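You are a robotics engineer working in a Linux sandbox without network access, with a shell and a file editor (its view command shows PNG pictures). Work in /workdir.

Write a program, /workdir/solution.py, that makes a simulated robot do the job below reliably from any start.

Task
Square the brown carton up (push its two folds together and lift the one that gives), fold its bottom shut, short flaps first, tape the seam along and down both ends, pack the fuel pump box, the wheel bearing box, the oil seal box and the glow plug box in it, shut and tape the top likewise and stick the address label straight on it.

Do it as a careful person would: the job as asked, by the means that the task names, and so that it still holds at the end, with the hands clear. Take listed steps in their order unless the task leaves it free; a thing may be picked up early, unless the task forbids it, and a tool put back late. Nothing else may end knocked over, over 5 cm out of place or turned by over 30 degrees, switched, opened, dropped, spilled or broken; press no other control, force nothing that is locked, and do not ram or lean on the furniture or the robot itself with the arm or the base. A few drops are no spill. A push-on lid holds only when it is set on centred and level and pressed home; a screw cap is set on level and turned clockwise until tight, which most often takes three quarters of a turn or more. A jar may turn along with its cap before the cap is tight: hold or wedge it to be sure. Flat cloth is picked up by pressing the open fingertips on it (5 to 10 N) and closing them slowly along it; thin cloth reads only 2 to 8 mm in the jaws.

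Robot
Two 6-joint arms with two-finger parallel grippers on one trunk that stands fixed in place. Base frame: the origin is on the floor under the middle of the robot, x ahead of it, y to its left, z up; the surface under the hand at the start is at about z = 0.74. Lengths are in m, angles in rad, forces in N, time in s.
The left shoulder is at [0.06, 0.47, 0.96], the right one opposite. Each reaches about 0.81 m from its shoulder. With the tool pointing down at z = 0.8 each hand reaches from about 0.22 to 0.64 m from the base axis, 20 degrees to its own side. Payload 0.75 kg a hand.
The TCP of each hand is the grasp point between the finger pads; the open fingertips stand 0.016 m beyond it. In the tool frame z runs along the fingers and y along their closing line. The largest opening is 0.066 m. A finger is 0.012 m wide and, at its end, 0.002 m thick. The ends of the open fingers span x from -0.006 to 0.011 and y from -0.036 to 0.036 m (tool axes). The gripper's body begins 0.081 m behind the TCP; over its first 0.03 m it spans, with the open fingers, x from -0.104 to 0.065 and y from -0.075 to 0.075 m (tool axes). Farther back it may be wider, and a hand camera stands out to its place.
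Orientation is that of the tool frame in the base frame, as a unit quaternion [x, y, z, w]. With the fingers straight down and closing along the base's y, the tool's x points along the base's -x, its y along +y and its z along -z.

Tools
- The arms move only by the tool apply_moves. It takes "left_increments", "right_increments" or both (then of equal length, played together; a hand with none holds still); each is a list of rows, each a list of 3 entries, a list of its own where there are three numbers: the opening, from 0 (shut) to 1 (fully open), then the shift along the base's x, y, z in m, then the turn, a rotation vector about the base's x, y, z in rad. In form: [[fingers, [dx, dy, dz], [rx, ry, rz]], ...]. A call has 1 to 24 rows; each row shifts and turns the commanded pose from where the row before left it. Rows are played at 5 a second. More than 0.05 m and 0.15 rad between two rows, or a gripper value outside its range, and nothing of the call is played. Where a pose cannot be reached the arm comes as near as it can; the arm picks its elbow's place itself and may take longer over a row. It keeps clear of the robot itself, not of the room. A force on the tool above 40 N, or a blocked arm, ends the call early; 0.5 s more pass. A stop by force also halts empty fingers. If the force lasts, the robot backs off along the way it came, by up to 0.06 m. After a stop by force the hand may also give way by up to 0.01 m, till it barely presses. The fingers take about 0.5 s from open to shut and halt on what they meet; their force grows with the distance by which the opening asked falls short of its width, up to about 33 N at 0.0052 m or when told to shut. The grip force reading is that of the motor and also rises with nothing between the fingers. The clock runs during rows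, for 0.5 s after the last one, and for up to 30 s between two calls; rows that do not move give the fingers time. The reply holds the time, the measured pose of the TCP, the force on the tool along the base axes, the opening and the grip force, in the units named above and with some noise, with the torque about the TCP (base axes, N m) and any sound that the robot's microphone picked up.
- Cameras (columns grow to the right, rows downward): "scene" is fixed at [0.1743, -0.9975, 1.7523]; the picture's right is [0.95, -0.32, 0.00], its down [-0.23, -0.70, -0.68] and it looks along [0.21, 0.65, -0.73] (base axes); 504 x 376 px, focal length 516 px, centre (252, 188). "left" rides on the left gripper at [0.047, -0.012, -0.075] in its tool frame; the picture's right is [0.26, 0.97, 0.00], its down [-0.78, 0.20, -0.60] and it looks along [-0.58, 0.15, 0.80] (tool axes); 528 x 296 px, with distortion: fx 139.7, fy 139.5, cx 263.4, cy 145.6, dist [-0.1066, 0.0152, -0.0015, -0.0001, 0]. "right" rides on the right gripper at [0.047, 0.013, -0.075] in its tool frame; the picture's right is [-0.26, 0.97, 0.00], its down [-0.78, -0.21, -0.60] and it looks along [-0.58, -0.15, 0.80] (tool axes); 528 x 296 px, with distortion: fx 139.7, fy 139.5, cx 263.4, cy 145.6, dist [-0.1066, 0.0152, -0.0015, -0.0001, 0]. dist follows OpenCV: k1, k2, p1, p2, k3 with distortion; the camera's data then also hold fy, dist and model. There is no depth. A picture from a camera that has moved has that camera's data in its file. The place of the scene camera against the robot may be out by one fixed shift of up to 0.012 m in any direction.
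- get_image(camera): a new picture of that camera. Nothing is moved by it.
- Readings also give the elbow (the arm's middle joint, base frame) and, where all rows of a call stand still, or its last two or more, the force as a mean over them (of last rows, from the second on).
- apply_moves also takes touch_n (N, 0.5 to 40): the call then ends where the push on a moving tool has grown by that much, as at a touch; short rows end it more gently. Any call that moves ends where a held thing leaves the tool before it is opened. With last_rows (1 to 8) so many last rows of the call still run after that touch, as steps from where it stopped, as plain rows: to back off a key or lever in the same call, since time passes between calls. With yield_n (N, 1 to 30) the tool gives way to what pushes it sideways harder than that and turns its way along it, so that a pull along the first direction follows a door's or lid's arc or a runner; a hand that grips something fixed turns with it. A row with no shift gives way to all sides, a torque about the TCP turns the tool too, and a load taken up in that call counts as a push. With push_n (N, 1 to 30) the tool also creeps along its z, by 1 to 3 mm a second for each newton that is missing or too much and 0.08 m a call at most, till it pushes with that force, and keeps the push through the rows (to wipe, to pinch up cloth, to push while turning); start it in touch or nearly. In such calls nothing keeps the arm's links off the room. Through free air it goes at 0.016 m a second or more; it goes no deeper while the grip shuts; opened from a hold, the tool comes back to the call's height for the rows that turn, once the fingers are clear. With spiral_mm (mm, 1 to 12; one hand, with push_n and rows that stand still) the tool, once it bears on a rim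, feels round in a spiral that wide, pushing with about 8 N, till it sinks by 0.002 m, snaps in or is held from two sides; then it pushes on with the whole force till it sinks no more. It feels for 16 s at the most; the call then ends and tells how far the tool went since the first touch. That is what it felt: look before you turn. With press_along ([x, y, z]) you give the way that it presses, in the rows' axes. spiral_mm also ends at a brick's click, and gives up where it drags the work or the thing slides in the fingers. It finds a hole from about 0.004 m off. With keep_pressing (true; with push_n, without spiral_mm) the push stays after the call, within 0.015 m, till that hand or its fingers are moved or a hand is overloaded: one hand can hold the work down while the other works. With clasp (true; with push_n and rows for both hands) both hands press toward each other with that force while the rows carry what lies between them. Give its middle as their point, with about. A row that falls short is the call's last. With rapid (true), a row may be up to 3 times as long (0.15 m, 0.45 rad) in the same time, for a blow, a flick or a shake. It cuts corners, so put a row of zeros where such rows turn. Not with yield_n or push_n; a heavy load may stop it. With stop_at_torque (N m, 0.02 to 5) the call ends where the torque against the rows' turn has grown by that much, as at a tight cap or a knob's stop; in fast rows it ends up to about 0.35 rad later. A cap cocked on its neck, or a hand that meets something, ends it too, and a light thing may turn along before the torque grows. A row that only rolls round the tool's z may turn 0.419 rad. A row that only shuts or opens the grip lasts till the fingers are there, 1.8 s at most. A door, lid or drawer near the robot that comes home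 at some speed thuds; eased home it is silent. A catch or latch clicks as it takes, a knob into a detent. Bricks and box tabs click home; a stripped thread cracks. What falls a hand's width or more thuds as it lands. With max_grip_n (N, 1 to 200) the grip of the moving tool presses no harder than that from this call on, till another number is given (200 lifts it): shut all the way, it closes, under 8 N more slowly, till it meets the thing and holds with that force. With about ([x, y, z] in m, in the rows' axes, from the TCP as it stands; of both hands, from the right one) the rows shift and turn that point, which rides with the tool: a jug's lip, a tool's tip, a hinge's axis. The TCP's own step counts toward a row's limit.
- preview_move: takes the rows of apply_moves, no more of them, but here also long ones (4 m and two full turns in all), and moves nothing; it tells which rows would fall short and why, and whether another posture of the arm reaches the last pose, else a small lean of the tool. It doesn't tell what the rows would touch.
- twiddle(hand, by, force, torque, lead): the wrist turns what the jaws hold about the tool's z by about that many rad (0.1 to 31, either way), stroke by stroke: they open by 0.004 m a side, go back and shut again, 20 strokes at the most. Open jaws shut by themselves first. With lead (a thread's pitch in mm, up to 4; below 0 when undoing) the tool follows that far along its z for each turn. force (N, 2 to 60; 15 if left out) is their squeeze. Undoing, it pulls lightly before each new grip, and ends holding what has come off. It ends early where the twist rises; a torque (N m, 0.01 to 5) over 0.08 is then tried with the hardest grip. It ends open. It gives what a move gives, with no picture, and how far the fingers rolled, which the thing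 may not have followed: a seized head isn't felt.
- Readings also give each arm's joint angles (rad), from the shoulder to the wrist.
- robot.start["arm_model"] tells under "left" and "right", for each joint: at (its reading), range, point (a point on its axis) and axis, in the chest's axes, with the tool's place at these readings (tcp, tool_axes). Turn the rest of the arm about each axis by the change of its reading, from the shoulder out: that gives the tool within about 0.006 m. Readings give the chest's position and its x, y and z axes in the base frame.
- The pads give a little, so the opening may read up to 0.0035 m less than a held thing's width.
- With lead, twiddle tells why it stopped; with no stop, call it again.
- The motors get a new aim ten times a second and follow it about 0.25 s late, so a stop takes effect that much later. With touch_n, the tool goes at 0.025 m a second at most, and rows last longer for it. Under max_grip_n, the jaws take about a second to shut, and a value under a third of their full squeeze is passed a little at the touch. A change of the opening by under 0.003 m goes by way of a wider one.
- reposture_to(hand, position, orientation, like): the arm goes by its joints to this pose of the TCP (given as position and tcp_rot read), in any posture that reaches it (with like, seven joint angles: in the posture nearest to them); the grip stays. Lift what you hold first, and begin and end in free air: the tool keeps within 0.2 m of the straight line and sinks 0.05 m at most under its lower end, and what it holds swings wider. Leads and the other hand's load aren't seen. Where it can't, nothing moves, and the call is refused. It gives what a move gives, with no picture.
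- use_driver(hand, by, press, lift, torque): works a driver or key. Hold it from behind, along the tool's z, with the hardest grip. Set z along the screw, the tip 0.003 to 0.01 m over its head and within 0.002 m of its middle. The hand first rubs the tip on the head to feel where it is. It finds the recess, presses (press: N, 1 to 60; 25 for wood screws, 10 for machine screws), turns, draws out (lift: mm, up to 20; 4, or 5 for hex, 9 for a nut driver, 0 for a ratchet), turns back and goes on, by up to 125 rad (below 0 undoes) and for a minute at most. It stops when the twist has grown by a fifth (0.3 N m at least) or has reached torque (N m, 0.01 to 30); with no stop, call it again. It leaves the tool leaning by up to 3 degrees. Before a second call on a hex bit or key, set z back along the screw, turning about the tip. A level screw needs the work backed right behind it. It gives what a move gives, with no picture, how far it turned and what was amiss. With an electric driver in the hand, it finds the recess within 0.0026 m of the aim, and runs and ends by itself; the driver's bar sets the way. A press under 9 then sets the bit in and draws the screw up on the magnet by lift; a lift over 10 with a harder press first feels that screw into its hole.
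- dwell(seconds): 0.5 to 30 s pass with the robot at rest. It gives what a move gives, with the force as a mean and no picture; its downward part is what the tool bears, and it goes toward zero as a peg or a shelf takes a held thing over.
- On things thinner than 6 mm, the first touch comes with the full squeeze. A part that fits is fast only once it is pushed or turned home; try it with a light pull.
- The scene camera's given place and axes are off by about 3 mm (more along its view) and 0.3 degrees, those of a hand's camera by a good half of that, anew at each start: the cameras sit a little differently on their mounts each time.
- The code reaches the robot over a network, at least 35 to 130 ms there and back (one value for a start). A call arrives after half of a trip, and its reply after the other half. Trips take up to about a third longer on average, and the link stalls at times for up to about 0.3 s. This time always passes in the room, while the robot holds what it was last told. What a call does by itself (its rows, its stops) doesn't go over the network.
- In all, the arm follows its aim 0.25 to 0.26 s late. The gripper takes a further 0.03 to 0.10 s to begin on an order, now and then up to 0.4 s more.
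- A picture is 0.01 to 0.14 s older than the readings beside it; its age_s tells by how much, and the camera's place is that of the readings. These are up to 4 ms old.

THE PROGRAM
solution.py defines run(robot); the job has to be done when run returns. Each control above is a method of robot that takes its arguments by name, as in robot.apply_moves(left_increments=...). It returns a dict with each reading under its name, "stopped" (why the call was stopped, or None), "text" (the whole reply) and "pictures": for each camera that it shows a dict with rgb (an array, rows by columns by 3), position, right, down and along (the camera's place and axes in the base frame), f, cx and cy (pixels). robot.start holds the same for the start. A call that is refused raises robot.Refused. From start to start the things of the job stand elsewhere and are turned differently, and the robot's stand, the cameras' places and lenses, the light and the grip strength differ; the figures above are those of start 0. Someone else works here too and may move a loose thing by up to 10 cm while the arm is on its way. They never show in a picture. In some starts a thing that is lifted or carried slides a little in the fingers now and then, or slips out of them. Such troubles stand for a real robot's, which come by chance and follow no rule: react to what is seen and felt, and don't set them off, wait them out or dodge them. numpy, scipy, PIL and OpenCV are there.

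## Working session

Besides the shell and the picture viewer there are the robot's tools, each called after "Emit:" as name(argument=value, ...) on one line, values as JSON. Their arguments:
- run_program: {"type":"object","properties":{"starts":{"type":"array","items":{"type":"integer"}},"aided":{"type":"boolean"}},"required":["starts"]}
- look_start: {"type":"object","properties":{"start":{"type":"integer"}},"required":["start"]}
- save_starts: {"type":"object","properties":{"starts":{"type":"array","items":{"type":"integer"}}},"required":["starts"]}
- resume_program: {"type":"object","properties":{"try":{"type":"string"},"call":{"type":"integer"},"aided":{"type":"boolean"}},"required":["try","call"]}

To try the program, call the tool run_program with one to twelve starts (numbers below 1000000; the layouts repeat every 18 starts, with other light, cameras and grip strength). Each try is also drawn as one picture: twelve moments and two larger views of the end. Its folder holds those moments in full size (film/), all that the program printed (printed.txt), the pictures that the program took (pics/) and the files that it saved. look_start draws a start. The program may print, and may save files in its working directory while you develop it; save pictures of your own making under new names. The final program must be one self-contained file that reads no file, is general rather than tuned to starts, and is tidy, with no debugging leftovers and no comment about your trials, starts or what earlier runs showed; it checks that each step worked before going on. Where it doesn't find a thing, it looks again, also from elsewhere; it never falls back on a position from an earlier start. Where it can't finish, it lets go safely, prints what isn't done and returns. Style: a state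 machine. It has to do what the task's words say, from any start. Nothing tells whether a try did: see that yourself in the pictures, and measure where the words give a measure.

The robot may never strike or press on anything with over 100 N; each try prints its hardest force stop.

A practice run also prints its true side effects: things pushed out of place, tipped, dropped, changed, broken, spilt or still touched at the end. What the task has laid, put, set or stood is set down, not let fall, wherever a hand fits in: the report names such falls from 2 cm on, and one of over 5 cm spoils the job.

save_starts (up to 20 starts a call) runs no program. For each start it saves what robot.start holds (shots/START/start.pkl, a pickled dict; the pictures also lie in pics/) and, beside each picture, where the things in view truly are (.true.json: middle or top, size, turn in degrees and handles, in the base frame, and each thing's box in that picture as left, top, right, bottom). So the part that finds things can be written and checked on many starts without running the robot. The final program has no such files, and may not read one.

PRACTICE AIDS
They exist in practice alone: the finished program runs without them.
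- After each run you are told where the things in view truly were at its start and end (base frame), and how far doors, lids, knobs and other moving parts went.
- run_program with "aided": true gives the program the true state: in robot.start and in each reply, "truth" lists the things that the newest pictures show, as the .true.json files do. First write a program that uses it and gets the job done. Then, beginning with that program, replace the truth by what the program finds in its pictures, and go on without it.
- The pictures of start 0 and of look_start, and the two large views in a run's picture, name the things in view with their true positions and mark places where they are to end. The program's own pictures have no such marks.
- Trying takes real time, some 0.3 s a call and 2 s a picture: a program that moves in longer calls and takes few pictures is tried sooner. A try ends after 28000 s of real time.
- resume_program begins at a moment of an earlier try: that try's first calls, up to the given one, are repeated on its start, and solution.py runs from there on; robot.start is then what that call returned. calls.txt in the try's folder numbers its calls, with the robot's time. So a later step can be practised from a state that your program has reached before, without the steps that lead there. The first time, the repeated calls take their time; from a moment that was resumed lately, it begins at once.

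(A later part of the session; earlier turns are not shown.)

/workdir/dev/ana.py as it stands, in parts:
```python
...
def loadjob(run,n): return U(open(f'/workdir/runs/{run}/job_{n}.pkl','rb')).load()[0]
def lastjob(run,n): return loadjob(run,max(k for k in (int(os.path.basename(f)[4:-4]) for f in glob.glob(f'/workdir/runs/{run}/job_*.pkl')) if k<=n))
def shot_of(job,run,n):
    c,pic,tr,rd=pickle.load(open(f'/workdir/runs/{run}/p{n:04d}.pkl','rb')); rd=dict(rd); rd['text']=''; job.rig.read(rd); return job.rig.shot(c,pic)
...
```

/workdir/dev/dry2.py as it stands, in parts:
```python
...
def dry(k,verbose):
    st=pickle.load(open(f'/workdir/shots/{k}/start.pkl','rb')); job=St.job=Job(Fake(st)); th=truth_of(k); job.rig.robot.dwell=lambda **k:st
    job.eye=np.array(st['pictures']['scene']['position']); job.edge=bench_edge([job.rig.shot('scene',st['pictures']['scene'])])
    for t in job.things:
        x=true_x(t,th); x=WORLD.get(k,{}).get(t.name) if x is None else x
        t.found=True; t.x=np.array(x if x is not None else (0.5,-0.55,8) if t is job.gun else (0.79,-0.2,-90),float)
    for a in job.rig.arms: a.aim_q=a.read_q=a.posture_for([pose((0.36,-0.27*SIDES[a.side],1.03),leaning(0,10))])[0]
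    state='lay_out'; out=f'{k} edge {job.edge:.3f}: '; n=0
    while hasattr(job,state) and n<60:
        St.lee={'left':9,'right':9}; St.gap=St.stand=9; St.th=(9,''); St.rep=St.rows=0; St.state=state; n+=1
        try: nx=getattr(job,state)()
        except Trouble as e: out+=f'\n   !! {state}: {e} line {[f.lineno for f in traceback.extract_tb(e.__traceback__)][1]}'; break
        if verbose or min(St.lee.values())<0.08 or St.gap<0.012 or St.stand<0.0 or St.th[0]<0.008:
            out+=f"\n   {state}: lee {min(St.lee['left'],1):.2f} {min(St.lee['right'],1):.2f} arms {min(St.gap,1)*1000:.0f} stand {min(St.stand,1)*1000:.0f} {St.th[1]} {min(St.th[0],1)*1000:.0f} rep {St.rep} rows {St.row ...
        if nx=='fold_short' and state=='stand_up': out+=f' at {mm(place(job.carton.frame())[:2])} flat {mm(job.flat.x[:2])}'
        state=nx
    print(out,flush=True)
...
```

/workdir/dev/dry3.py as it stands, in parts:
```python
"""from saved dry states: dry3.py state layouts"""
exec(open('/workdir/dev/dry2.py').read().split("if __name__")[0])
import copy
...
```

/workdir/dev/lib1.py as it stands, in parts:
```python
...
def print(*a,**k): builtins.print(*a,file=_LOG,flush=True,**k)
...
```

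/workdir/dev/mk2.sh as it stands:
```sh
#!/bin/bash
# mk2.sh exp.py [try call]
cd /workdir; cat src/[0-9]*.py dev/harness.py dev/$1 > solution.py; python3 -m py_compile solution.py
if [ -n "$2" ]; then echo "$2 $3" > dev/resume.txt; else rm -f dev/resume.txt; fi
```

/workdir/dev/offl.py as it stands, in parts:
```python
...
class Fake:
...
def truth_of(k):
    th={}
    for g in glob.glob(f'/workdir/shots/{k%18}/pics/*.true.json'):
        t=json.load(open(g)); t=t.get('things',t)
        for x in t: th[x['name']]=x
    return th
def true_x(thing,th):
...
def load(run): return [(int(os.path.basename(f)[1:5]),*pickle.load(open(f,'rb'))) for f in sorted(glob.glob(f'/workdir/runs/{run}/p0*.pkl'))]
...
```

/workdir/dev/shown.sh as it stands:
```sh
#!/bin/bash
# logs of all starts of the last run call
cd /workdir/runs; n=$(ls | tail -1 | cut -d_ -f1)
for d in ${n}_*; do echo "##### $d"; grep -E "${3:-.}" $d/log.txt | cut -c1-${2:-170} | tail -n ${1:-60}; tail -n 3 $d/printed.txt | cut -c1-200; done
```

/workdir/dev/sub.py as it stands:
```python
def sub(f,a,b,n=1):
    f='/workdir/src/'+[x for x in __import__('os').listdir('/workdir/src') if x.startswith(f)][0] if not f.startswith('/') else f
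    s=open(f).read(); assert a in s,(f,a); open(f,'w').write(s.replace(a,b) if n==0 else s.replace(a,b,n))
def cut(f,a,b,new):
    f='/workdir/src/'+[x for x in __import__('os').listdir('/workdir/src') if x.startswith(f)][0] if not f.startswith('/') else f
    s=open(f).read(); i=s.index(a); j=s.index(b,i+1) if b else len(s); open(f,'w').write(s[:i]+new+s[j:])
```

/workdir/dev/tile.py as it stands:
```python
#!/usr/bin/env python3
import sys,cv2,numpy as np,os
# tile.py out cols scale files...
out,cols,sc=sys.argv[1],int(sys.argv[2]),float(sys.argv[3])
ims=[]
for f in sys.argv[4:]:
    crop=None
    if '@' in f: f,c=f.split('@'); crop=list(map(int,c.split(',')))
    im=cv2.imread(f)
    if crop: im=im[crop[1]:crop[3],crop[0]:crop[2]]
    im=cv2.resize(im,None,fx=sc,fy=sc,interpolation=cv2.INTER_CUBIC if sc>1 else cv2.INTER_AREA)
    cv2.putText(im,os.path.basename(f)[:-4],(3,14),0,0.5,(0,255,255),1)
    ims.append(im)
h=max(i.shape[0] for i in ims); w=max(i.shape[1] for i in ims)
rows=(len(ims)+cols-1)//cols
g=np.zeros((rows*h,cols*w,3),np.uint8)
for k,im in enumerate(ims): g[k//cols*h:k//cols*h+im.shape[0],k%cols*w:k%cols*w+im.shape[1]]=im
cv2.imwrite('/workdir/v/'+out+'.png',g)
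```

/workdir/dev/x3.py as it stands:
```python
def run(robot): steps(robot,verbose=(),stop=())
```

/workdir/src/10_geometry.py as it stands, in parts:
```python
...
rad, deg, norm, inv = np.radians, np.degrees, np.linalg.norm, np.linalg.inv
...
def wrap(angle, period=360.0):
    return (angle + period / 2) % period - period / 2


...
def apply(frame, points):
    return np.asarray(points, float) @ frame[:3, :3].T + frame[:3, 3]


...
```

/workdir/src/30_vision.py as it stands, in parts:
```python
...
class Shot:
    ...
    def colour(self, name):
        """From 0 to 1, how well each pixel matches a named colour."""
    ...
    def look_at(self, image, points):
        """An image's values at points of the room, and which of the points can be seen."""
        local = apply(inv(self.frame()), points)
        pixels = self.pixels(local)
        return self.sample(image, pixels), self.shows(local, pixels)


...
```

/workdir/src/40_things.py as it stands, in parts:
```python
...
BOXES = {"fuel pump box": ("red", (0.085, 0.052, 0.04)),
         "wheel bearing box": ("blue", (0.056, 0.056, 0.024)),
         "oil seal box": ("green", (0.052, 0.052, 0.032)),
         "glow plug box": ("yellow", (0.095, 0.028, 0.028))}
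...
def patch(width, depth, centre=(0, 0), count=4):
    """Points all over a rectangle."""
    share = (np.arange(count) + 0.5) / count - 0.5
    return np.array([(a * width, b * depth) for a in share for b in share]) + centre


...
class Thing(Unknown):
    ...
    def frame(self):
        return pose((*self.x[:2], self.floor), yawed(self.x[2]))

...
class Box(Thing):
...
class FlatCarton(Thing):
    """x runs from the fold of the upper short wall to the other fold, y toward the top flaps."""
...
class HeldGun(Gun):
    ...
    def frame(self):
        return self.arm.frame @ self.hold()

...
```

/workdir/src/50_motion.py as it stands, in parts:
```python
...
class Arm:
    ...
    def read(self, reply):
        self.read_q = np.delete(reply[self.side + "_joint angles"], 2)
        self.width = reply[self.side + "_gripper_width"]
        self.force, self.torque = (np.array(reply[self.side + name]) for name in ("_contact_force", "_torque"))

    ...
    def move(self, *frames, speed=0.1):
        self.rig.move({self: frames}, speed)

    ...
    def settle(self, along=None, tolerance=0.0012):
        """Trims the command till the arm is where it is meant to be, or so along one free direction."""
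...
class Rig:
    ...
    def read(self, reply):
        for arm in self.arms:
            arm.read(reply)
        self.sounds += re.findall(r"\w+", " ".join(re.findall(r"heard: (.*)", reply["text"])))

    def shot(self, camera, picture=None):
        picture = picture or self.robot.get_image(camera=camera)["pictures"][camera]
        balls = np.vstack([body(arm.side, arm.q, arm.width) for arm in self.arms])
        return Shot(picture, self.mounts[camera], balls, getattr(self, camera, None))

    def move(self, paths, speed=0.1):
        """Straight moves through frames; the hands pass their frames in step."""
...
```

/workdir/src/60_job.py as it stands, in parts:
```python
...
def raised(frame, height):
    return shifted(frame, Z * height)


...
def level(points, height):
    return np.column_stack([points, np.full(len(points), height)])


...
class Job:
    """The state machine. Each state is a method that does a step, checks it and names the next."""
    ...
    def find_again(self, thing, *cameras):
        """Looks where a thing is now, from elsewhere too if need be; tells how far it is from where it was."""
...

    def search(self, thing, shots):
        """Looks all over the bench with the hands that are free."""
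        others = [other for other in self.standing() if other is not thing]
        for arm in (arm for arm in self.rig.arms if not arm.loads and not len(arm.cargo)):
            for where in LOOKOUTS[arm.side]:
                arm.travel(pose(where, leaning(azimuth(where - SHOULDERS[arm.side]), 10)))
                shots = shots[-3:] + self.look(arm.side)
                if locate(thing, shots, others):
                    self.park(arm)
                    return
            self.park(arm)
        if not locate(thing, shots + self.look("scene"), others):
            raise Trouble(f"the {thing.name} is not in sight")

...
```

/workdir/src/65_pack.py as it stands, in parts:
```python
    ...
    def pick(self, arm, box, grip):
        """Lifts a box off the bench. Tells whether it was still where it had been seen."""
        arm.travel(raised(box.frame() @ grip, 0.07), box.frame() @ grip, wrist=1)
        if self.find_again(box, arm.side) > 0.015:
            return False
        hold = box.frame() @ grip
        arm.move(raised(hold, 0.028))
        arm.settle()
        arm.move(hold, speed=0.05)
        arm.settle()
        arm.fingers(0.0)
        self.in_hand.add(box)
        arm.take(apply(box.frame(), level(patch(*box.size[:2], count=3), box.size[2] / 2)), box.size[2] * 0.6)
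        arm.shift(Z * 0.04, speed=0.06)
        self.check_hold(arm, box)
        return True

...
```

Emit:
resume_program(try="076_start4", call=368, aided=true)

```text
start 4: the program ran to its end; ended at 619 s after 71 calls; force stops 0; side effects: none; picture: runs/077_start4/film.png
truly, at the start (base frame, m): brown carton middle [0.475, -0.177, 0.742], turned -90.0 degrees; fuel pump box middle [0.499, 0.108, 0.76], turned -65.0 degrees; brown carton inside top [0.43, -0.177, 0.818], turned -90.0 degrees; wheel bearing box middle [0.361, -0.005, 0.752], turned 19.0 degrees; oil seal box middle [0.504, -0.023, 0.756], turned 6.0 degrees; glow plug box middle [0.37, 0.138, 0.754], turned -94.0 degrees; address label middle [0.61, 0.083, 0.815], turned -90.0 degrees; brown carton left bottom flap middle [0.39, -0.142, 0.748], turned to 0.0 degrees (shut 90.0, open 0.0); brown carton front bottom flap middle [0.386, -0.177, 0.742], turned to 0.0 degrees (shut 90.0, open 0.0); brown carton back bottom flap middle [0.386, -0.327, 0.751], turned to 0.0 degrees (shut 90.0, open 0.0); brown carton left wall middle [0.475, -0.142, 0.748], turned to 2.0 degrees (shut 90.0, open 0.0); brown carton back wall middle [0.475, -0.327, 0.751], turned to 178.0 degrees (shut 90.0, open 0.0); brown carton left top flap middle [0.56, -0.142, 0.748], turned to 0.0 degrees (shut 90.0, open 0.0); brown carton front top flap middle [0.564, -0.177, 0.742], turned to 0.0 degrees (shut 90.0, open 0.0); brown carton back top flap middle [0.564, -0.327, 0.751], turned to 0.0 degrees (shut 90.0, open 0.0)
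truly, at the end (base frame, m): brown carton middle [0.448, -0.144, 0.793], turned -31.0 degrees; fuel pump box middle [0.581, -0.386, 0.76], turned -61.0 degrees; wheel bearing box middle [0.361, -0.005, 0.752], turned 19.0 degrees; glow plug box middle [0.37, 0.138, 0.754], turned -94.0 degrees; address label middle [0.61, 0.083, 0.815], turned -90.0 degrees; brown carton right wall middle [0.507, -0.269, 0.793], turned to 87.4 degrees (shut 90.0, open 0.0); brown carton right top flap middle [0.506, -0.269, 0.878], turned to 0.4 degrees (shut 90.0, open 0.0); brown carton back wall middle [0.374, -0.278, 0.792], turned to 92.6 degrees (shut 90.0, open 0.0); brown carton back top flap middle [0.366, -0.292, 0.878], turned to -23.8 degrees (shut 90.0, open 0.0); brown carton front bottom flap middle [0.428, -0.176, 0.742], turned to 89.8 degrees (shut 90.0, open 0.0); brown carton front top flap middle [0.452, -0.137, 0.881], turned to -12.3 degrees (shut 90.0, open 0.0); leaflet middle [0.849, -0.252, 0.873], turned -90.0 degrees; red tape gun middle [0.521, -0.594, 0.769], turned 10.0 degrees; brown carton left wall middle [0.315, -0.153, 0.793], turned to 87.4 degrees (shut 90.0, open 0.0); brown carton left top flap middle [0.315, -0.153, 0.878], turned to -0.1 degrees (shut 90.0, open 0.0); label feeder middle [0.636, 0.083, 0.777], turned -90.0 degrees
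truly, parts that move: brown carton left bottom flap turns from 90 (shut) to 0 (open) degrees: 0 at the start, 0 to 89.7 on the way, 89.7 at the end; brown carton front bottom flap turns from 90 (shut) to 0 (open) degrees: 0 at the start, 0 to 89.8 on the way, 89.8 at the end; brown carton back bottom flap turns from 90 (shut) to 0 (open) degrees: 0 at the start, 0 to 89.9 on the way, 89.9 at the end; brown carton left wall turns from 90 (shut) to 0 (open) degrees: 2 at the start, 2 to 87.4 on the way, 87.4 at the end; brown carton back wall turns from 90 (shut) to 0 (open) degrees: 178 at the start, 92.6 to 178 on the way, 92.6 at the end; brown carton left top flap turns from 90 (shut) to 0 (open) degrees: 0 at the start, -0.2 to 0 on the way, -0.1 at the end; brown carton front top flap turns from 90 (shut) to 0 (open) degrees: 0 at the start, -26.6 to 0 on the way, -12.3 at the end; brown carton back top flap turns from 90 (shut) to 0 (open) degrees: 0 at the start, -48 to 0.5 on the way, -23.8 at the end
```

```bash
cd /workdir; dev/shown.sh 90 200
```

```text
##### 077_start4
   hop fuel pump box left tilt0 (441,37,740)
  again #372 fuel pump box moved 2 q0.61 at(497,107)114 err(-2,-1,-1)
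down #390 l (454,47,781) e(-1,2,0) r(0,0,-0) F(1,1,-2) w51.6 lee0.18
  again #393 fuel pump box moved 3 q0.58 at(439,37)30 err(-1,-2,0)
=== pack at call 393 t=555 cpu=2
   hop fuel pump box right tilt15 (579,-307,740)
  again #397 fuel pump box moved 2 q0.63 at(440,38)31 err(-0,-1,1)
down #418 r (586,-326,782) e(-3,-2,1) r(-0,1,-0) F(-1,-0,-2) w51.6 lee0.25
  again #421 fuel pump box moved 2 q0.57 at(575,-311)119 err(-3,-1,0)
=== pack at call 421 t=598 cpu=4
   hop fuel pump box right tilt10 False
  again #424 fuel pump box moved 9 q0.66 at(577,-319)119 err(-2,35,-0)
TROUBLE pack the fuel pump box is not in the right hand
 #436 l (361,272,1032) e(1,2,2) r(0,-1,0) F(1,0,-0) w65.6 lee0.93
 #436 r (582,-322,824) e(3,-1,3) r(-0,-0,-0) F(0,0,-1) w0.0 lee0.37
   TRUTH trouble #439 o(411,-211,793) az-31 w(0.00,0.00,-1.00) th87 U(90,0,0,0) L(-12,0,-24,-0)
sounds {'snap', 'rip'}
```

```bash
cd /workdir; python3 - <<'E'
exec(open('/workdir/dev/sub.py').read())
sub('60','''    def search(self, thing, shots):''','''    def still_there(self, thing, *cameras):
        """Looks at a thing till two looks agree; tells whether it has stayed near where it was."""
        before = thing.x.copy()
        for _ in range(6):
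            change = self.find_again(thing, *cameras)
            if change < 0.002 or change == np.inf:
                break
        return change < 0.002 and norm(thing.x[:2] - before[:2]) < 0.012 and abs(thing.x[2] - before[2]) < 12

    def search(self, thing, shots):''')
sub('65','''        if self.find_again(box, arm.side) > 0.015:
            return False
        hold = box.frame() @ grip
        arm.move(raised(hold, 0.028))
        arm.settle()
''','''        if not self.still_there(box, arm.side):
            return False
        arm.move(raised(box.frame() @ grip, 0.028))
        arm.settle()
        if not self.still_there(box, arm.side):
            return False
        hold = box.frame() @ grip
        arm.move(raised(hold, 0.02))
''')
E
dev/mk2.sh x3.py 077_start4 421
```

```text
(no output)
```

Emit:
resume_program(try="077_start4", call=421, aided=true)

```text
start 4: the program ran to its end; ended at 3730 s after 1943 calls; force stops 0; side effects: none; picture: runs/078_start4/film.png
truly, at the start (base frame, m): brown carton middle [0.475, -0.177, 0.742], turned -90.0 degrees; fuel pump box middle [0.499, 0.108, 0.76], turned -65.0 degrees; brown carton inside top [0.43, -0.177, 0.818], turned -90.0 degrees; wheel bearing box middle [0.361, -0.005, 0.752], turned 19.0 degrees; oil seal box middle [0.504, -0.023, 0.756], turned 6.0 degrees; glow plug box middle [0.37, 0.138, 0.754], turned -94.0 degrees; address label middle [0.61, 0.083, 0.815], turned -90.0 degrees; brown carton left bottom flap middle [0.39, -0.142, 0.748], turned to 0.0 degrees (shut 90.0, open 0.0); brown carton front bottom flap middle [0.386, -0.177, 0.742], turned to 0.0 degrees (shut 90.0, open 0.0); brown carton back bottom flap middle [0.386, -0.327,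 0.751], turned to 0.0 degrees (shut 90.0, open 0.0); brown carton left wall middle [0.475, -0.142, 0.748], turned to 2.0 degrees (shut 90.0, open 0.0); brown carton back wall middle [0.475, -0.327, 0.751], turned to 178.0 degrees (shut 90.0, open 0.0); brown carton left top flap middle [0.56, -0.142, 0.748], turned to 0.0 degrees (shut 90.0, open 0.0); brown carton front top flap middle [0.564, -0.177, 0.742], turned to 0.0 degrees (shut 90.0, open 0.0); brown carton back top flap middle [0.564, -0.327, 0.751], turned to 0.0 degrees (shut 90.0, open 0.0)
truly, at the end (base frame, m): brown carton middle [0.448, -0.145, 0.793], turned -32.0 degrees; fuel pump box middle [0.368, -0.187, 0.767], turned -31.0 degrees; wheel bearing box middle [0.372, -0.188, 0.799], turned -123.0 degrees; oil seal box middle [0.452, -0.238, 0.763], turned -32.0 degrees; glow plug box middle [0.449, -0.239, 0.793], turned 149.0 degrees; address label middle [0.61, 0.083, 0.815], turned -90.0 degrees; brown carton right top flap middle [0.505, -0.271, 0.878], turned to 0.4 degrees (shut 90.0, open 0.0); brown carton front top flap middle [0.452, -0.139, 0.881], turned to -11.7 degrees (shut 90.0, open 0.0); brown carton back top flap middle [0.365, -0.292, 0.878], turned to -23.8 degrees (shut 90.0, open 0.0); brown carton left top flap middle [0.315, -0.154, 0.878], turned to -0.1 degrees (shut 90.0, open 0.0); brown carton right wall middle [0.506, -0.271, 0.793], turned to 87.4 degrees (shut 90.0, open 0.0); brown carton back wall middle [0.373, -0.279, 0.792], turned to 92.6 degrees (shut 90.0, open 0.0); brown carton right bottom flap middle [0.472, -0.252, 0.746], turned to 89.7 degrees (shut 90.0, open 0.0); brown carton left wall middle [0.315, -0.153, 0.793], turned to 87.4 degrees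 (shut 90.0, open 0.0); brown carton back bottom flap middle [0.393, -0.247, 0.742], turned to 89.9 degrees (shut 90.0, open 0.0); brown carton front bottom flap middle [0.428, -0.178, 0.742], turned to 89.8 degrees (shut 90.0, open 0.0)
truly, parts that move: brown carton left bottom flap turns from 90 (shut) to 0 (open) degrees: 0 at the start, 0 to 89.7 on the way, 89.7 at the end; brown carton front bottom flap turns from 90 (shut) to 0 (open) degrees: 0 at the start, 0 to 89.8 on the way, 89.8 at the end; brown carton back bottom flap turns from 90 (shut) to 0 (open) degrees: 0 at the start, 0 to 89.9 on the way, 89.9 at the end; brown carton left wall turns from 90 (shut) to 0 (open) degrees: 2 at the start, 2 to 87.4 on the way, 87.4 at the end; brown carton back wall turns from 90 (shut) to 0 (open) degrees: 178 at the start, 92.6 to 178 on the way, 92.6 at the end; brown carton left top flap turns from 90 (shut) to 0 (open) degrees: 0 at the start, -0.1 to 0 on the way, -0.1 at the end; brown carton front top flap turns from 90 (shut) to 0 (open) degrees: 0 at the start, -12.3 to 0 on the way, -11.7 at the end; brown carton back top flap turns from 90 (shut) to 0 (open) degrees: 0 at the start, -23.8 to 0 on the way, -23.8 at the end
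```

```bash
cd /workdir; dev/shown.sh 120 200
```

```text
##### 078_start4
  again #1945 glow plug box moved 0 q0.61 at(355,40)29 err(-1,-2,0)
  again #1954 glow plug box moved inf q0.54 at(355,40)29 err(-1,-2,0)
=== pack at call 1954 t=3074 cpu=186
   hop glow plug box right tilt10 False
  again #1959 glow plug box moved 0 q0.63 at(355,40)29 err(-1,-2,0)
  again #1968 glow plug box moved inf q0.56 at(355,39)29 err(-1,-3,0)
=== pack at call 1968 t=3098 cpu=188
   hop glow plug box right tilt10 False
  again #1973 glow plug box moved 1 q0.61 at(355,40)30 err(-1,-2,1)
  again #1982 glow plug box moved inf q0.54 at(355,40)30 err(-1,-2,1)
=== pack at call 1982 t=3121 cpu=190
   hop glow plug box right tilt10 False
  again #1987 glow plug box moved 0 q0.61 at(355,40)30 err(-1,-2,1)
  again #1996 glow plug box moved inf q0.54 at(355,40)30 err(-1,-2,1)
=== pack at call 1996 t=3144 cpu=192
   hop glow plug box right tilt10 False
  again #2001 glow plug box moved 0 q0.60 at(355,40)29 err(-1,-2,0)
  again #2010 glow plug box moved inf q0.55 at(355,40)29 err(-1,-2,0)
=== pack at call 2010 t=3167 cpu=193
   hop glow plug box right tilt10 False
  again #2015 glow plug box moved 1 q0.61 at(355,40)29 err(-1,-2,0)
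  again #2024 glow plug box moved inf q0.56 at(355,40)30 err(-1,-2,1)
=== pack at call 2024 t=3190 cpu=195
   hop glow plug box right tilt10 False
  again #2029 glow plug box moved 1 q0.61 at(355,40)29 err(-1,-2,0)
  again #2038 glow plug box moved inf q0.56 at(354,39)30 err(-2,-3,1)
=== pack at call 2038 t=3213 cpu=197
   hop glow plug box right tilt10 False
  again #2043 glow plug box moved 1 q0.60 at(355,40)30 err(-1,-2,1)
  again #2052 glow plug box moved inf q0.56 at(355,40)30 err(-1,-2,1)
=== pack at call 2052 t=3237 cpu=199
   hop glow plug box right tilt10 False
  again #2057 glow plug box moved 0 q0.61 at(355,40)29 err(-1,-2,0)
  again #2066 glow plug box moved inf q0.56 at(355,39)30 err(-1,-3,1)
=== pack at call 2066 t=3260 cpu=201
   hop glow plug box right tilt10 False
  again #2071 glow plug box moved 1 q0.61 at(355,40)30 err(-1,-2,1)
  again #2080 glow plug box moved inf q0.55 at(355,40)30 err(-1,-2,1)
=== pack at call 2080 t=3283 cpu=202
   hop glow plug box right tilt10 False
  again #2085 glow plug box moved 0 q0.61 at(355,40)29 err(-1,-2,0)
  again #2094 glow plug box moved inf q0.55 at(355,40)30 err(-1,-2,1)
=== pack at call 2094 t=3306 cpu=204
   hop glow plug box right tilt10 False
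  again #2099 glow plug box moved 1 q0.62 at(355,40)30 err(-1,-2,1)
  again #2108 glow plug box moved inf q0.55 at(354,40)29 err(-2,-2,0)
=== pack at call 2108 t=3329 cpu=206
   hop glow plug box right tilt10 False
  again #2113 glow plug box moved 0 q0.61 at(355,40)30 err(-1,-2,1)
  again #2122 glow plug box moved inf q0.54 at(355,40)30 err(-1,-2,1)
=== pack at call 2122 t=3352 cpu=208
   hop glow plug box right tilt10 False
  again #2127 glow plug box moved 0 q0.61 at(355,40)30 err(-1,-2,1)
  again #2136 glow plug box moved inf q0.55 at(355,40)30 err(-1,-2,1)
=== pack at call 2136 t=3375 cpu=209
   hop glow plug box right tilt10 False
  again #2141 glow plug box moved 0 q0.63 at(355,40)29 err(-1,-2,0)
  again #2150 glow plug box moved inf q0.55 at(355,40)30 err(-1,-2,1)
=== pack at call 2150 t=3398 cpu=211
   hop glow plug box right tilt10 False
  again #2155 glow plug box moved 0 q0.65 at(355,40)30 err(-1,-2,1)
  again #2164 glow plug box moved inf q0.56 at(355,40)30 err(-1,-2,1)
=== pack at call 2164 t=3421 cpu=213
   hop glow plug box right tilt10 False
  again #2169 glow plug box moved 1 q0.61 at(355,40)29 err(-1,-2,0)
  again #2178 glow plug box moved inf q0.56 at(355,40)30 err(-1,-2,1)
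=== pack at call 2178 t=3444 cpu=214
   hop glow plug box right tilt10 False
  again #2183 glow plug box moved 0 q0.61 at(355,40)29 err(-1,-2,0)
  again #2189 glow plug box moved 11 q0.41 at(364,45)29 err(8,3,0)
  again #2193 glow plug box moved inf q0.56 at(355,40)30 err(-1,-2,1)
=== pack at call 2193 t=3468 cpu=216
   hop glow plug box right tilt10 False
  again #2198 glow plug box moved 0 q0.62 at(355,40)29 err(-1,-2,0)
  again #2207 glow plug box moved inf q0.56 at(355,40)30 err(-1,-2,1)
=== pack at call 2207 t=3491 cpu=218
   hop glow plug box right tilt10 False
  again #2212 glow plug box moved 0 q0.58 at(355,40)30 err(-1,-2,1)
  again #2221 glow plug box moved inf q0.55 at(355,40)30 err(-1,-2,1)
=== pack at call 2221 t=3514 cpu=220
   hop glow plug box right tilt10 False
  again #2226 glow plug box moved 0 q0.60 at(355,40)30 err(-1,-2,1)
  again #2235 glow plug box moved inf q0.53 at(355,40)30 err(-1,-2,1)
=== pack at call 2235 t=3537 cpu=221
   hop glow plug box right tilt10 False
  again #2240 glow plug box moved 0 q0.61 at(355,40)29 err(-1,-2,0)
  again #2246 glow plug box moved 13 q0.41 at(366,46)29 err(10,4,0)
  again #2250 glow plug box moved inf q0.56 at(355,40)30 err(-1,-2,1)
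=== pack at call 2250 t=3560 cpu=223
   hop glow plug box right tilt10 False
  again #2255 glow plug box moved 1 q0.61 at(355,40)30 err(-1,-2,1)
  again #2264 glow plug box moved inf q0.55 at(355,40)30 err(-1,-2,1)
=== pack at call 2264 t=3583 cpu=225
   hop glow plug box right tilt10 False
  again #2269 glow plug box moved 1 q0.62 at(355,40)29 err(-1,-2,0)
  again #2278 glow plug box moved inf q0.55 at(355,40)30 err(-1,-2,1)
=== pack at call 2278 t=3606 cpu=227
   hop glow plug box right tilt10 False
  again #2283 glow plug box moved 0 q0.62 at(355,40)29 err(-1,-2,0)
  again #2292 glow plug box moved inf q0.56 at(355,40)30 err(-1,-2,1)
=== pack at call 2292 t=3630 cpu=228
   hop glow plug box right tilt10 False
  again #2297 glow plug box moved 1 q0.62 at(355,40)30 err(-1,-2,1)
  again #2306 glow plug box moved inf q0.57 at(355,39)30 err(-1,-3,1)
=== pack at call 2306 t=3653 cpu=230
   hop glow plug box right tilt10 False
  again #2311 glow plug box moved 1 q0.61 at(355,40)30 err(-1,-2,1)
  again #2320 glow plug box moved inf q0.55 at(355,40)30 err(-1,-2,1)
=== pack at call 2320 t=3676 cpu=232
   hop glow plug box right tilt10 False
  again #2325 glow plug box moved 0 q0.61 at(355,40)29 err(-1,-2,0)
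  again #2331 glow plug box moved 0 q0.56 at(355,40)29 err(-1,-2,0)
  follow #2345 o(410,-212,793) az148 w(-0.00,-0.00,1.00) th93 U(-12,-0,-24,0) L(90,90,90,90) | q0.49 e(-5,-3,-1) r(-0,0,-0) th+1 U(3,1,1,1)
down #2356 r (444,-237,808) e(-2,3,0) r(0,0,1) F(-1,-0,1) w27.0 lee0.71
  follow #2361 o(410,-212,793) az148 w(-0.00,-0.00,1.00) th93 U(-12,-0,-24,0) L(90,90,90,90) | q0.53 e(-4,-3,-1) r(-0,0,0) th+0 U(2,1,0,1)
TROUBLE pack the glow plug box is not seen in the carton
 #2361 l (359,249,1043) e(-1,-21,13) r(-0,0,-2) F(1,-1,1) w66.0 lee0.88
 #2361 r (443,-240,978) e(-3,-0,10) r(1,-0,-1) F(-1,0,-1) w42.0 lee0.90
   TRUTH trouble #2364 o(410,-212,793) az-32 w(0.00,0.00,-1.00) th87 U(90,90,90,90) L(-12,0,-24,-0)
sounds {'snap', 'rip'}
```

```bash
cd /workdir; head -60 runs/078_start4/log.txt | cut -c1-190; ls runs/078_start4/pics | tail -12 | tr '\n' ' '; ls runs/078_start4/p23[012]*.pkl | tr '\n' ' '; du -sh runs; df -h /workdir | tail -1
```

```text
   hop fuel pump box right tilt10 False
  again #424 fuel pump box moved 7 q0.64 at(577,-317)119 err(-2,34,-0)
  again #425 fuel pump box moved 52 q0.60 at(579,-369)119 err(-2,17,0)
  again #426 fuel pump box moved 18 q0.55 at(579,-387)119 err(-2,-1,0)
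  again #427 fuel pump box moved 11 q0.47 at(574,-377)118 err(-7,9,-1)
  again #428 fuel pump box moved 0 q0.47 at(574,-377)118 err(-7,9,-1)
=== pack at call 428 t=606 cpu=1
   hop fuel pump box right tilt10 False
  again #431 fuel pump box moved 11 q0.63 at(579,-386)119 err(-2,-0,0)
  again #432 fuel pump box moved 0 q0.64 at(579,-387)119 err(-2,-1,0)
  again #435 fuel pump box moved 0 q0.66 at(580,-387)119 err(-1,-1,0)
  follow #447 o(411,-211,793) az149 w(-0.00,-0.00,1.00) th93 U(-12,-0,-24,0) L(90,90,90,90) | q0.50 e(-3,-4,-1) r(-0,0,1) th-1 U(0,1,2,0)
down #456 r (368,-190,789) e(1,1,1) r(0,-1,-0) F(0,-0,4) w51.6 lee0.69
  follow #461 o(411,-211,793) az149 w(-0.00,-0.00,1.00) th93 U(-12,-0,-24,0) L(90,90,90,90) | q0.56 e(-2,-4,-1) r(-0,0,1) th-0 U(0,1,2,-1)
   packed fuel pump box (-3,-4,0) 0.6069924 (51,2,-44)
=== pack at call 461 t=649 cpu=3
   hop wheel bearing box right tilt10 False
  again #465 wheel bearing box moved 21 q0.39 at(366,-26)19 err(5,-21,0)
  again #466 wheel bearing box moved 0 q0.41 at(366,-26)19 err(5,-21,0)
=== pack at call 466 t=657 cpu=4
   hop wheel bearing box right tilt10 False
  again #471 wheel bearing box moved 21 q0.51 at(359,-6)18 err(-2,-1,-1)
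  again #472 wheel bearing box moved 0 q0.51 at(359,-6)19 err(-2,-1,-0)
=== pack at call 472 t=667 cpu=5
   hop wheel bearing box right tilt10 False
  again #477 wheel bearing box moved 1 q0.63 at(359,-6)19 err(-2,-1,0)
  again #481 wheel bearing box moved 1 q0.62 at(359,-6)19 err(-2,-1,0)
  follow #495 o(411,-211,793) az149 w(-0.00,-0.00,1.00) th93 U(-12,-0,-24,0) L(90,90,90,90) | q0.52 e(-3,-4,-1) r(-0,0,0) th+0 U(-0,1,2,0)
down #506 r (374,-191,815) e(3,1,3) r(1,-1,-1) F(-4,-6,26) w55.6 lee0.74
  follow #511 o(411,-211,793) az149 w(-0.00,-0.00,1.00) th93 U(-12,-0,-24,0) L(90,90,90,90) | q0.55 e(-3,-4,-1) r(-0,0,1) th-0 U(0,1,1,-0)
   packed wheel bearing box (-4,-4,0) 0.59694886 (46,-0,-2)
=== pack at call 511 t=718 cpu=8
   hop oil seal box right tilt15 (354,37,740)
  again #515 oil seal box moved 3 q0.63 at(503,-24)6 err(-1,-1,-0)
  again #516 oil seal box moved 0 q0.64 at(503,-24)6 err(-1,-1,-0)
  again #522 oil seal box moved 1 q0.63 at(504,-23)7 err(-0,-0,1)
down #532 r (335,28,773) e(-1,1,1) r(-0,-0,0) F(1,-0,2) w51.2 lee0.38
  again #535 oil seal box moved 1 q0.64 at(352,37)30 err(-0,-1,-0)
=== pack at call 535 t=748 cpu=10
   hop oil seal box right tilt10 False
  again #540 oil seal box moved 3 q0.61 at(350,35)31 err(-2,-3,1)
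  again #541 oil seal box moved 0 q0.61 at(350,35)30 err(-2,-3,0)
  again #547 oil seal box moved 0 q0.60 at(350,35)30 err(-2,-3,0)
  follow #561 o(411,-211,793) az149 w(-0.00,-0.00,1.00) th93 U(-12,-0,-24,0) L(90,90,90,90) | q0.50 e(-4,-3,-1) r(-0,0,-0) th+0 U(2,1,1,-1)
down #570 r (447,-237,780) e(0,2,-0) r(1,-1,0) F(2,2,4) w51.2 lee0.65
  follow #575 o(410,-212,793) az148 w(-0.00,-0.00,1.00) th93 U(-12,-0,-24,0) L(90,90,90,90) | q0.52 e(-5,-3,-1) r(-0,0,0) th+0 U(1,2,1,1)
   packed oil seal box (-5,-4,1) 0.561775 (-49,1,-45)
=== pack at call 575 t=799 cpu=12
   hop glow plug box left tilt0 (354,37,740)
  again #578 glow plug box moved 1 q0.65 at(366,135)87 err(-4,-3,1)
  again #582 glow plug box moved 1 q0.61 at(366,136)87 err(-4,-2,1)
down #595 l (352,40,769) e(-1,3,0) r(1,0,-0) F(-3,4,3) w27.0 lee0.39
  again #598 glow plug box moved 1 q0.70 at(352,41)29 err(-4,-1,0)
=== pack at call 598 t=832 cpu=14
   hop glow plug box right tilt10 False
  again #602 glow plug box moved 3 q0.59 at(355,40)29 err(-1,-2,0)
  again #603 glow plug box moved 21 q0.44 at(337,30)29 err(-19,-12,0)
  again #604 glow plug box moved 21 q0.61 at(355,40)29 err(-1,-2,0)
  again #605 glow plug box moved 0 q0.59 at(355,40)30 err(-1,-2,1)
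  again #614 glow plug box moved inf q0.56 at(355,40)29 err(-1,-2,0)
978_right.json 978_right.png 981_right.json 981_right.png 983_left.json 983_left.png 989_right.json 989_right.png 995_right.json 995_right.png 997_left.json 997_left.png runs/078_start4/p2303.pkl runs/078_start4/p2305.pkl runs/078_start4/p2311.pkl runs/078_start4/p2317.pkl runs/078_start4/p2319.pkl runs/078_start4/p2325.pkl 2.2G	runs
/dev/vda        252G  4.0G   78G   5% /
```

```bash
cd /workdir; cat > /tmp/a.py <<'E'
exec(open('/workdir/dev/ana.py').read())
run='078_start4'
L=[(427,0),(465,1),(603,3),(2317,3),(2360,3),(2331,3)]
for i,(n,b) in enumerate(L):
    while not os.path.exists(f'/workdir/runs/{run}/p{n:04d}.pkl'): n-=1
    job=lastjob(run,n) if n>428 else loadjob('077_start4',421); sh=shot_of(job,run,n); box=job.boxes[b]
    col=BOXES[box.name][0]; m=(sh.colour(col)*255).astype(np.uint8); m[sh.robot<9]=(m[sh.robot<9]//2+60)
    cv2.imwrite(f'/tmp/i{i}.png',np.hstack([sh.rgb[...,::-1],np.dstack([m]*3)]))
E
python3 /tmp/a.py; python3 dev/tile.py a 1 0.9 /tmp/i[0-4].png
```

```text
(no output)
```

View /workdir/v/a.png

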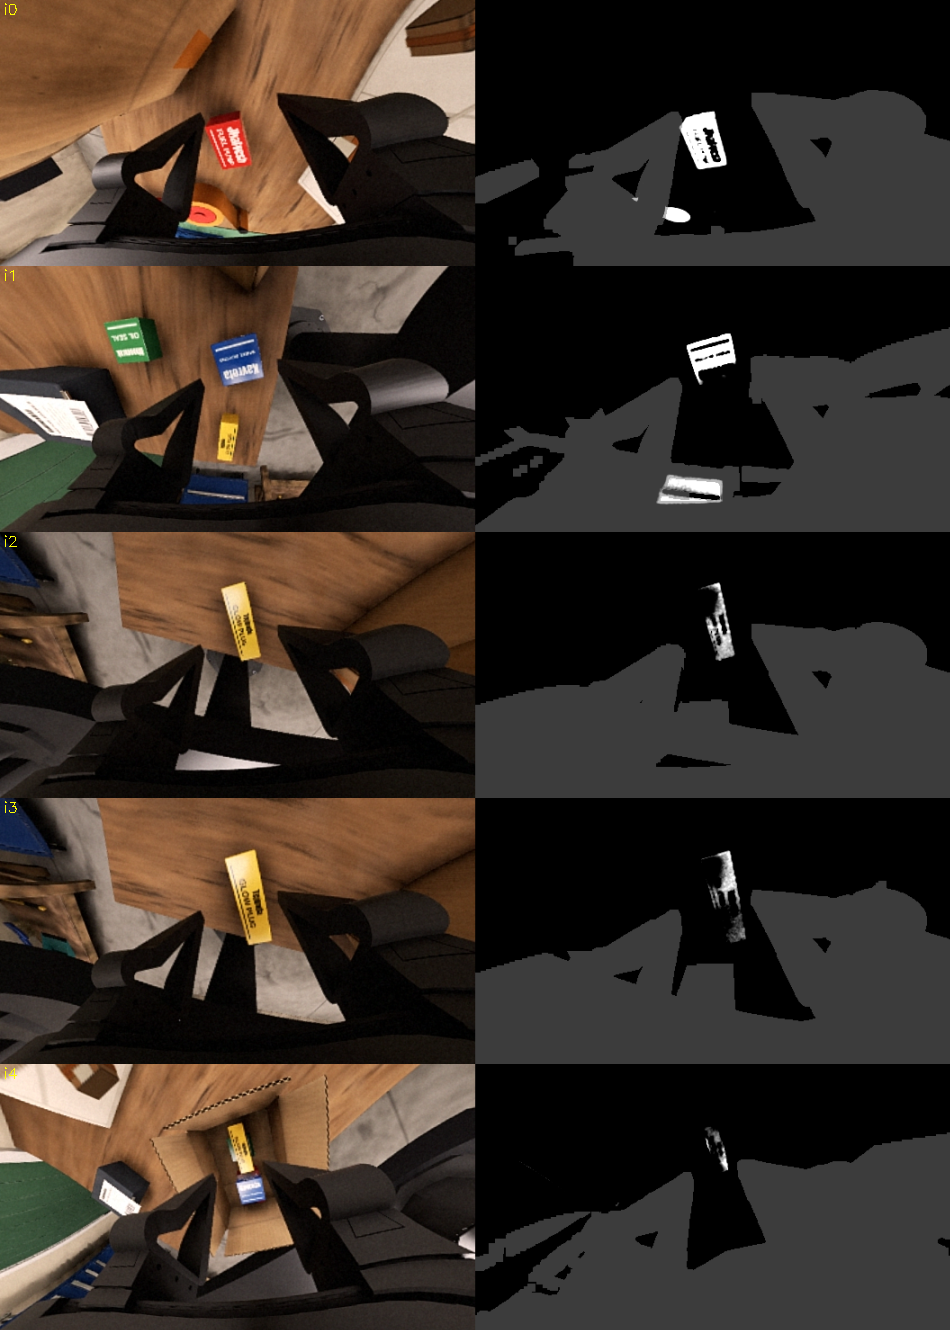

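```bash
cd /workdir; ls shots | tr '\n' ' '; cat dev/offl.py | head -40; cat > /tmp/a.py <<'E'
exec(open('/workdir/dev/dry2.py').read().split('def dry')[0])
import collections
rows=[]
for k in sorted(map(int,os.listdir('/workdir/shots'))):
    st=pickle.load(open(f'/workdir/shots/{k}/start.pkl','rb')); rig=Job(Fake(st)).rig; th=truth_of(k)
    for cam in ('scene','left','right'):
        sh=rig.shot(cam,st['pictures'][cam]); out=''
        hsv=sh.hsv; br=(sh.colour('brown')>0.5)&(sh.robot==9)
        if br.sum()<100: continue
        out+='wood %2.0f %.2f'%(np.median(hsv[br][:,0]),np.median(hsv[br][:,1]))
        for t in [Box(n) for n in BOXES]+[FlatCarton('brown carton')]:
            x=true_x(t,th)
            if x is None: out+=' | '+' '*14; continue
            t.x=np.array(x); sz=t.parts[0][1]
            P=apply(t.frame(),level(patch(sz[0]*0.7,sz[1]*0.6,count=12),sz[2])); v,seen=sh.look_at(hsv,P)
            if seen.mean()<0.7: out+=' | '+' '*14; continue
            v=v[seen]; v=v[v[:,1]>=np.median(v[:,1])]
            out+=' | %4.0f %.2f %.2f'%(np.median(wrap(v[:,0]-90)+90),np.median(v[:,1]),np.median(v[:,2]))
        if cam!='right': print('%2d'%k,cam[0],out)
E
python3 /tmp/a.py
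```

```text
0 1 10 11 12 13 14 15 16 17 2 3 4 5 6 7 8 9 import glob,json,pickle,sys,time,os
exec(''.join(open(f).read() for f in sorted(glob.glob('/workdir/src/[1-5]*.py'))))
def fm(v,d=0): return '('+','.join(f'{x:.{d}f}' for x in v)+')'
def mm(v): return fm(np.asarray(v)*1000)
class Fake:
    def __init__(s,st): s.start=st
def mkrig(rd): return Rig(Fake(rd),lambda:[])
def mkshot(rig,cam,pic,rd): rig.read(rd); return rig.shot(cam,pic)
def truth_of(k):
    th={}
    for g in glob.glob(f'/workdir/shots/{k%18}/pics/*.true.json'):
        t=json.load(open(g)); t=t.get('things',t)
        for x in t: th[x['name']]=x
    return th
def true_x(thing,th):
    if isinstance(thing,FlatCarton):
        if 'brown carton back wall' in th and 'brown carton left wall' in th:
            a,b=[np.array(th[f'brown carton {n} wall']['centre']) for n in('left','back')]; u=unit((b-a)*FLAT)
            return vec(*(a+u*0.11)[:2],azimuth(u))
        t=th.get('brown carton')
        return t and vec(*(np.array(t['centre'])+heading(t['yaw'])*0.075)[:2],t['yaw'])
    t=th.get(thing.name)
    return t and vec(*t['centre'][:2],t['yaw'])
def err(thing,th):
    t=true_x(thing,th)
    return '?' if t is None else '(%.0f,%.0f,%.0f)'%(*(thing.x-t)[:2]*1000,wrap((thing.x-t)[2],thing.symmetry))
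def draw(shot,things,name,sc=2,others=()):
    ev=Evidence(things,[shot],[],5,others); im=cv2.resize(shot.rgb[...,::-1],None,fx=sc,fy=sc,interpolation=cv2.INTER_CUBIC)
    for u,s in zip(ev.pixels,ev.support() if len(ev.edge) else []): cv2.circle(im,tuple(np.round((u+0.5)*sc-0.5).astype(int)),1,(0,255,0) if s>0.5 else (255,0,255),-1)
    cv2.imwrite(name,im)
def load(run): return [(int(os.path.basename(f)[1:5]),*pickle.load(open(f,'rb'))) for f in sorted(glob.glob(f'/workdir/runs/{run}/p0*.pkl'))]
def everything(): return [FlatCarton('carton'),Gun('red tape gun'),Leaflet('leaflet'),Feeder('address label'),*map(Box,BOXES)]
 0 s wood 27 0.49 |                |  222 0.63 0.65 |  134 0.39 0.58 |   53 0.68 0.78 |   33 0.42 0.80
 0 l wood 28 0.50 |    6 0.60 0.80 |  220 0.58 0.70 |   56 0.40 0.59 |   46 0.63 0.67 |               
 1 s wood 28 0.54 |    4 0.75 0.68 |  222 0.52 0.45 |  131 0.59 0.38 |   46 0.74 0.75 |   33 0.46 0.70
 1 l wood 29 0.49 |   22 0.55 0.47 |                |   57 0.41 0.40 |   36 0.62 0.36 |   36 0.39 0.68
 2 s wood 29 0.52 |    5 0.68 0.69 |  222 0.66 0.49 |  126 0.46 0.41 |                |   35 0.46 0.72
 2 l wood 28 0.50 |    5 0.49 0.89 |  222 0.53 0.74 |  130 0.34 0.68 |   48 0.64 0.87 |               
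 3 s wood 25 0.57 |    6 0.59 0.79 |                |  107 0.34 0.52 |   38 0.84 0.55 |   30 0.51 0.77
 3 l wood 26 0.54 |    9 0.59 0.77 |  223 0.45 0.62 |   37 0.49 0.61 |   47 0.66 0.95 |   31 0.47 0.84
 4 s wood 29 0.51 |    4 0.52 0.65 |  222 0.54 0.64 |  133 0.31 0.53 |   49 0.72 0.78 |   35 0.43 0.74
 4 l wood 29 0.54 |                |                |                |                |               
 5 s wood 28 0.50 |                |  221 0.72 0.63 |                |                |   34 0.43 0.69
 5 l wood 20 0.71 |  -12 0.58 0.82 |                |                |   42 0.55 0.86 |   -1 0.19 0.85
 6 s wood 26 0.52 |    5 0.75 0.69 |  222 0.73 0.56 |  129 0.53 0.46 |                |   31 0.45 0.75
 6 l wood 28 0.46 |    8 0.61 0.52 |  221 0.58 0.69 |  133 0.39 0.56 |   49 0.61 0.76 |               
 7 s wood 29 0.49 |    4 0.66 0.72 |  221 0.76 0.63 |  133 0.51 0.49 |   50 0.69 0.89 |   35 0.43 0.70
 7 l wood 32 0.44 |   11 0.57 0.55 |  219 0.73 0.70 |  135 0.41 0.59 |   49 0.64 0.52 |   41 0.36 0.74
 8 s wood 27 0.49 |                |  221 0.75 0.61 |                |   48 0.71 0.77 |   33 0.43 0.74
 8 l wood 29 0.43 |    4 0.54 0.87 |  220 0.72 0.76 |  137 0.38 0.68 |   55 0.59 0.98 |   37 0.36 0.85
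 9 s wood 27 0.55 |                |  221 0.78 0.54 |  131 0.59 0.40 |   47 0.73 0.87 |   32 0.46 0.70
 9 l wood 28 0.53 |    8 0.50 0.94 |  220 0.66 0.67 |  122 0.39 0.59 |   46 0.55 0.91 |   33 0.46 0.85
10 s wood 28 0.49 |                |  222 0.62 0.68 |                |   50 0.72 0.81 |   34 0.43 0.81
10 l wood 29 0.46 |    5 0.46 0.96 |  220 0.69 0.80 |  134 0.36 0.75 |   50 0.68 0.88 |               
11 s wood 29 0.49 |    5 0.54 0.70 |  221 0.69 0.60 |                |   48 0.69 0.71 |   35 0.42 0.71
11 l wood 28 0.51 |    9 0.42 0.97 |  220 0.56 0.81 |  122 0.30 0.81 |   49 0.69 0.98 |               
12 s wood 28 0.54 |                |  221 0.68 0.54 |                |   47 0.79 0.65 |   34 0.47 0.67
12 l wood 26 0.55 |    5 0.71 0.69 |   25 0.59 0.48 |   28 0.60 0.35 |   25 0.61 0.36 |   32 0.47 0.70
13 s wood 27 0.52 |    6 0.42 0.90 |  224 0.45 0.68 |  121 0.30 0.66 |   51 0.64 0.92 |   32 0.46 0.86
13 l wood 29 0.50 |    4 0.49 0.87 |  217 0.67 0.75 |  134 0.42 0.64 |   51 0.70 0.83 |               
14 s wood 26 0.56 |    5 0.67 0.76 |  222 0.70 0.59 |  125 0.51 0.48 |   42 0.81 0.57 |   31 0.49 0.76
14 l wood 29 0.46 |    5 0.63 0.86 |  220 0.76 0.68 |  129 0.46 0.58 |   55 0.23 0.99 |   34 0.41 0.83
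15 s wood 27 0.56 |    6 0.54 0.72 |  222 0.66 0.52 |  121 0.47 0.40 |   45 0.75 0.70 |   31 0.49 0.68
15 l wood 27 0.51 |    6 0.67 0.92 |  219 0.65 0.75 |   35 0.54 0.46 |   60 0.07 1.00 |   33 0.44 0.94
16 s wood 29 0.48 |    4 0.65 0.64 |  220 0.78 0.64 |  137 0.63 0.45 |   52 0.67 0.86 |   37 0.37 0.72
16 l wood 29 0.45 |    5 0.63 0.76 |                |  135 0.53 0.53 |   50 0.56 0.80 |   36 0.35 0.81
17 s wood 27 0.52 |    5 0.62 0.77 |  222 0.70 0.62 |  128 0.43 0.53 |   48 0.69 0.81 |   32 0.46 0.79
17 l wood 29 0.49 |    8 0.45 0.96 |  220 0.64 0.76 |  129 0.38 0.75 |   51 0.62 0.91 |               
```

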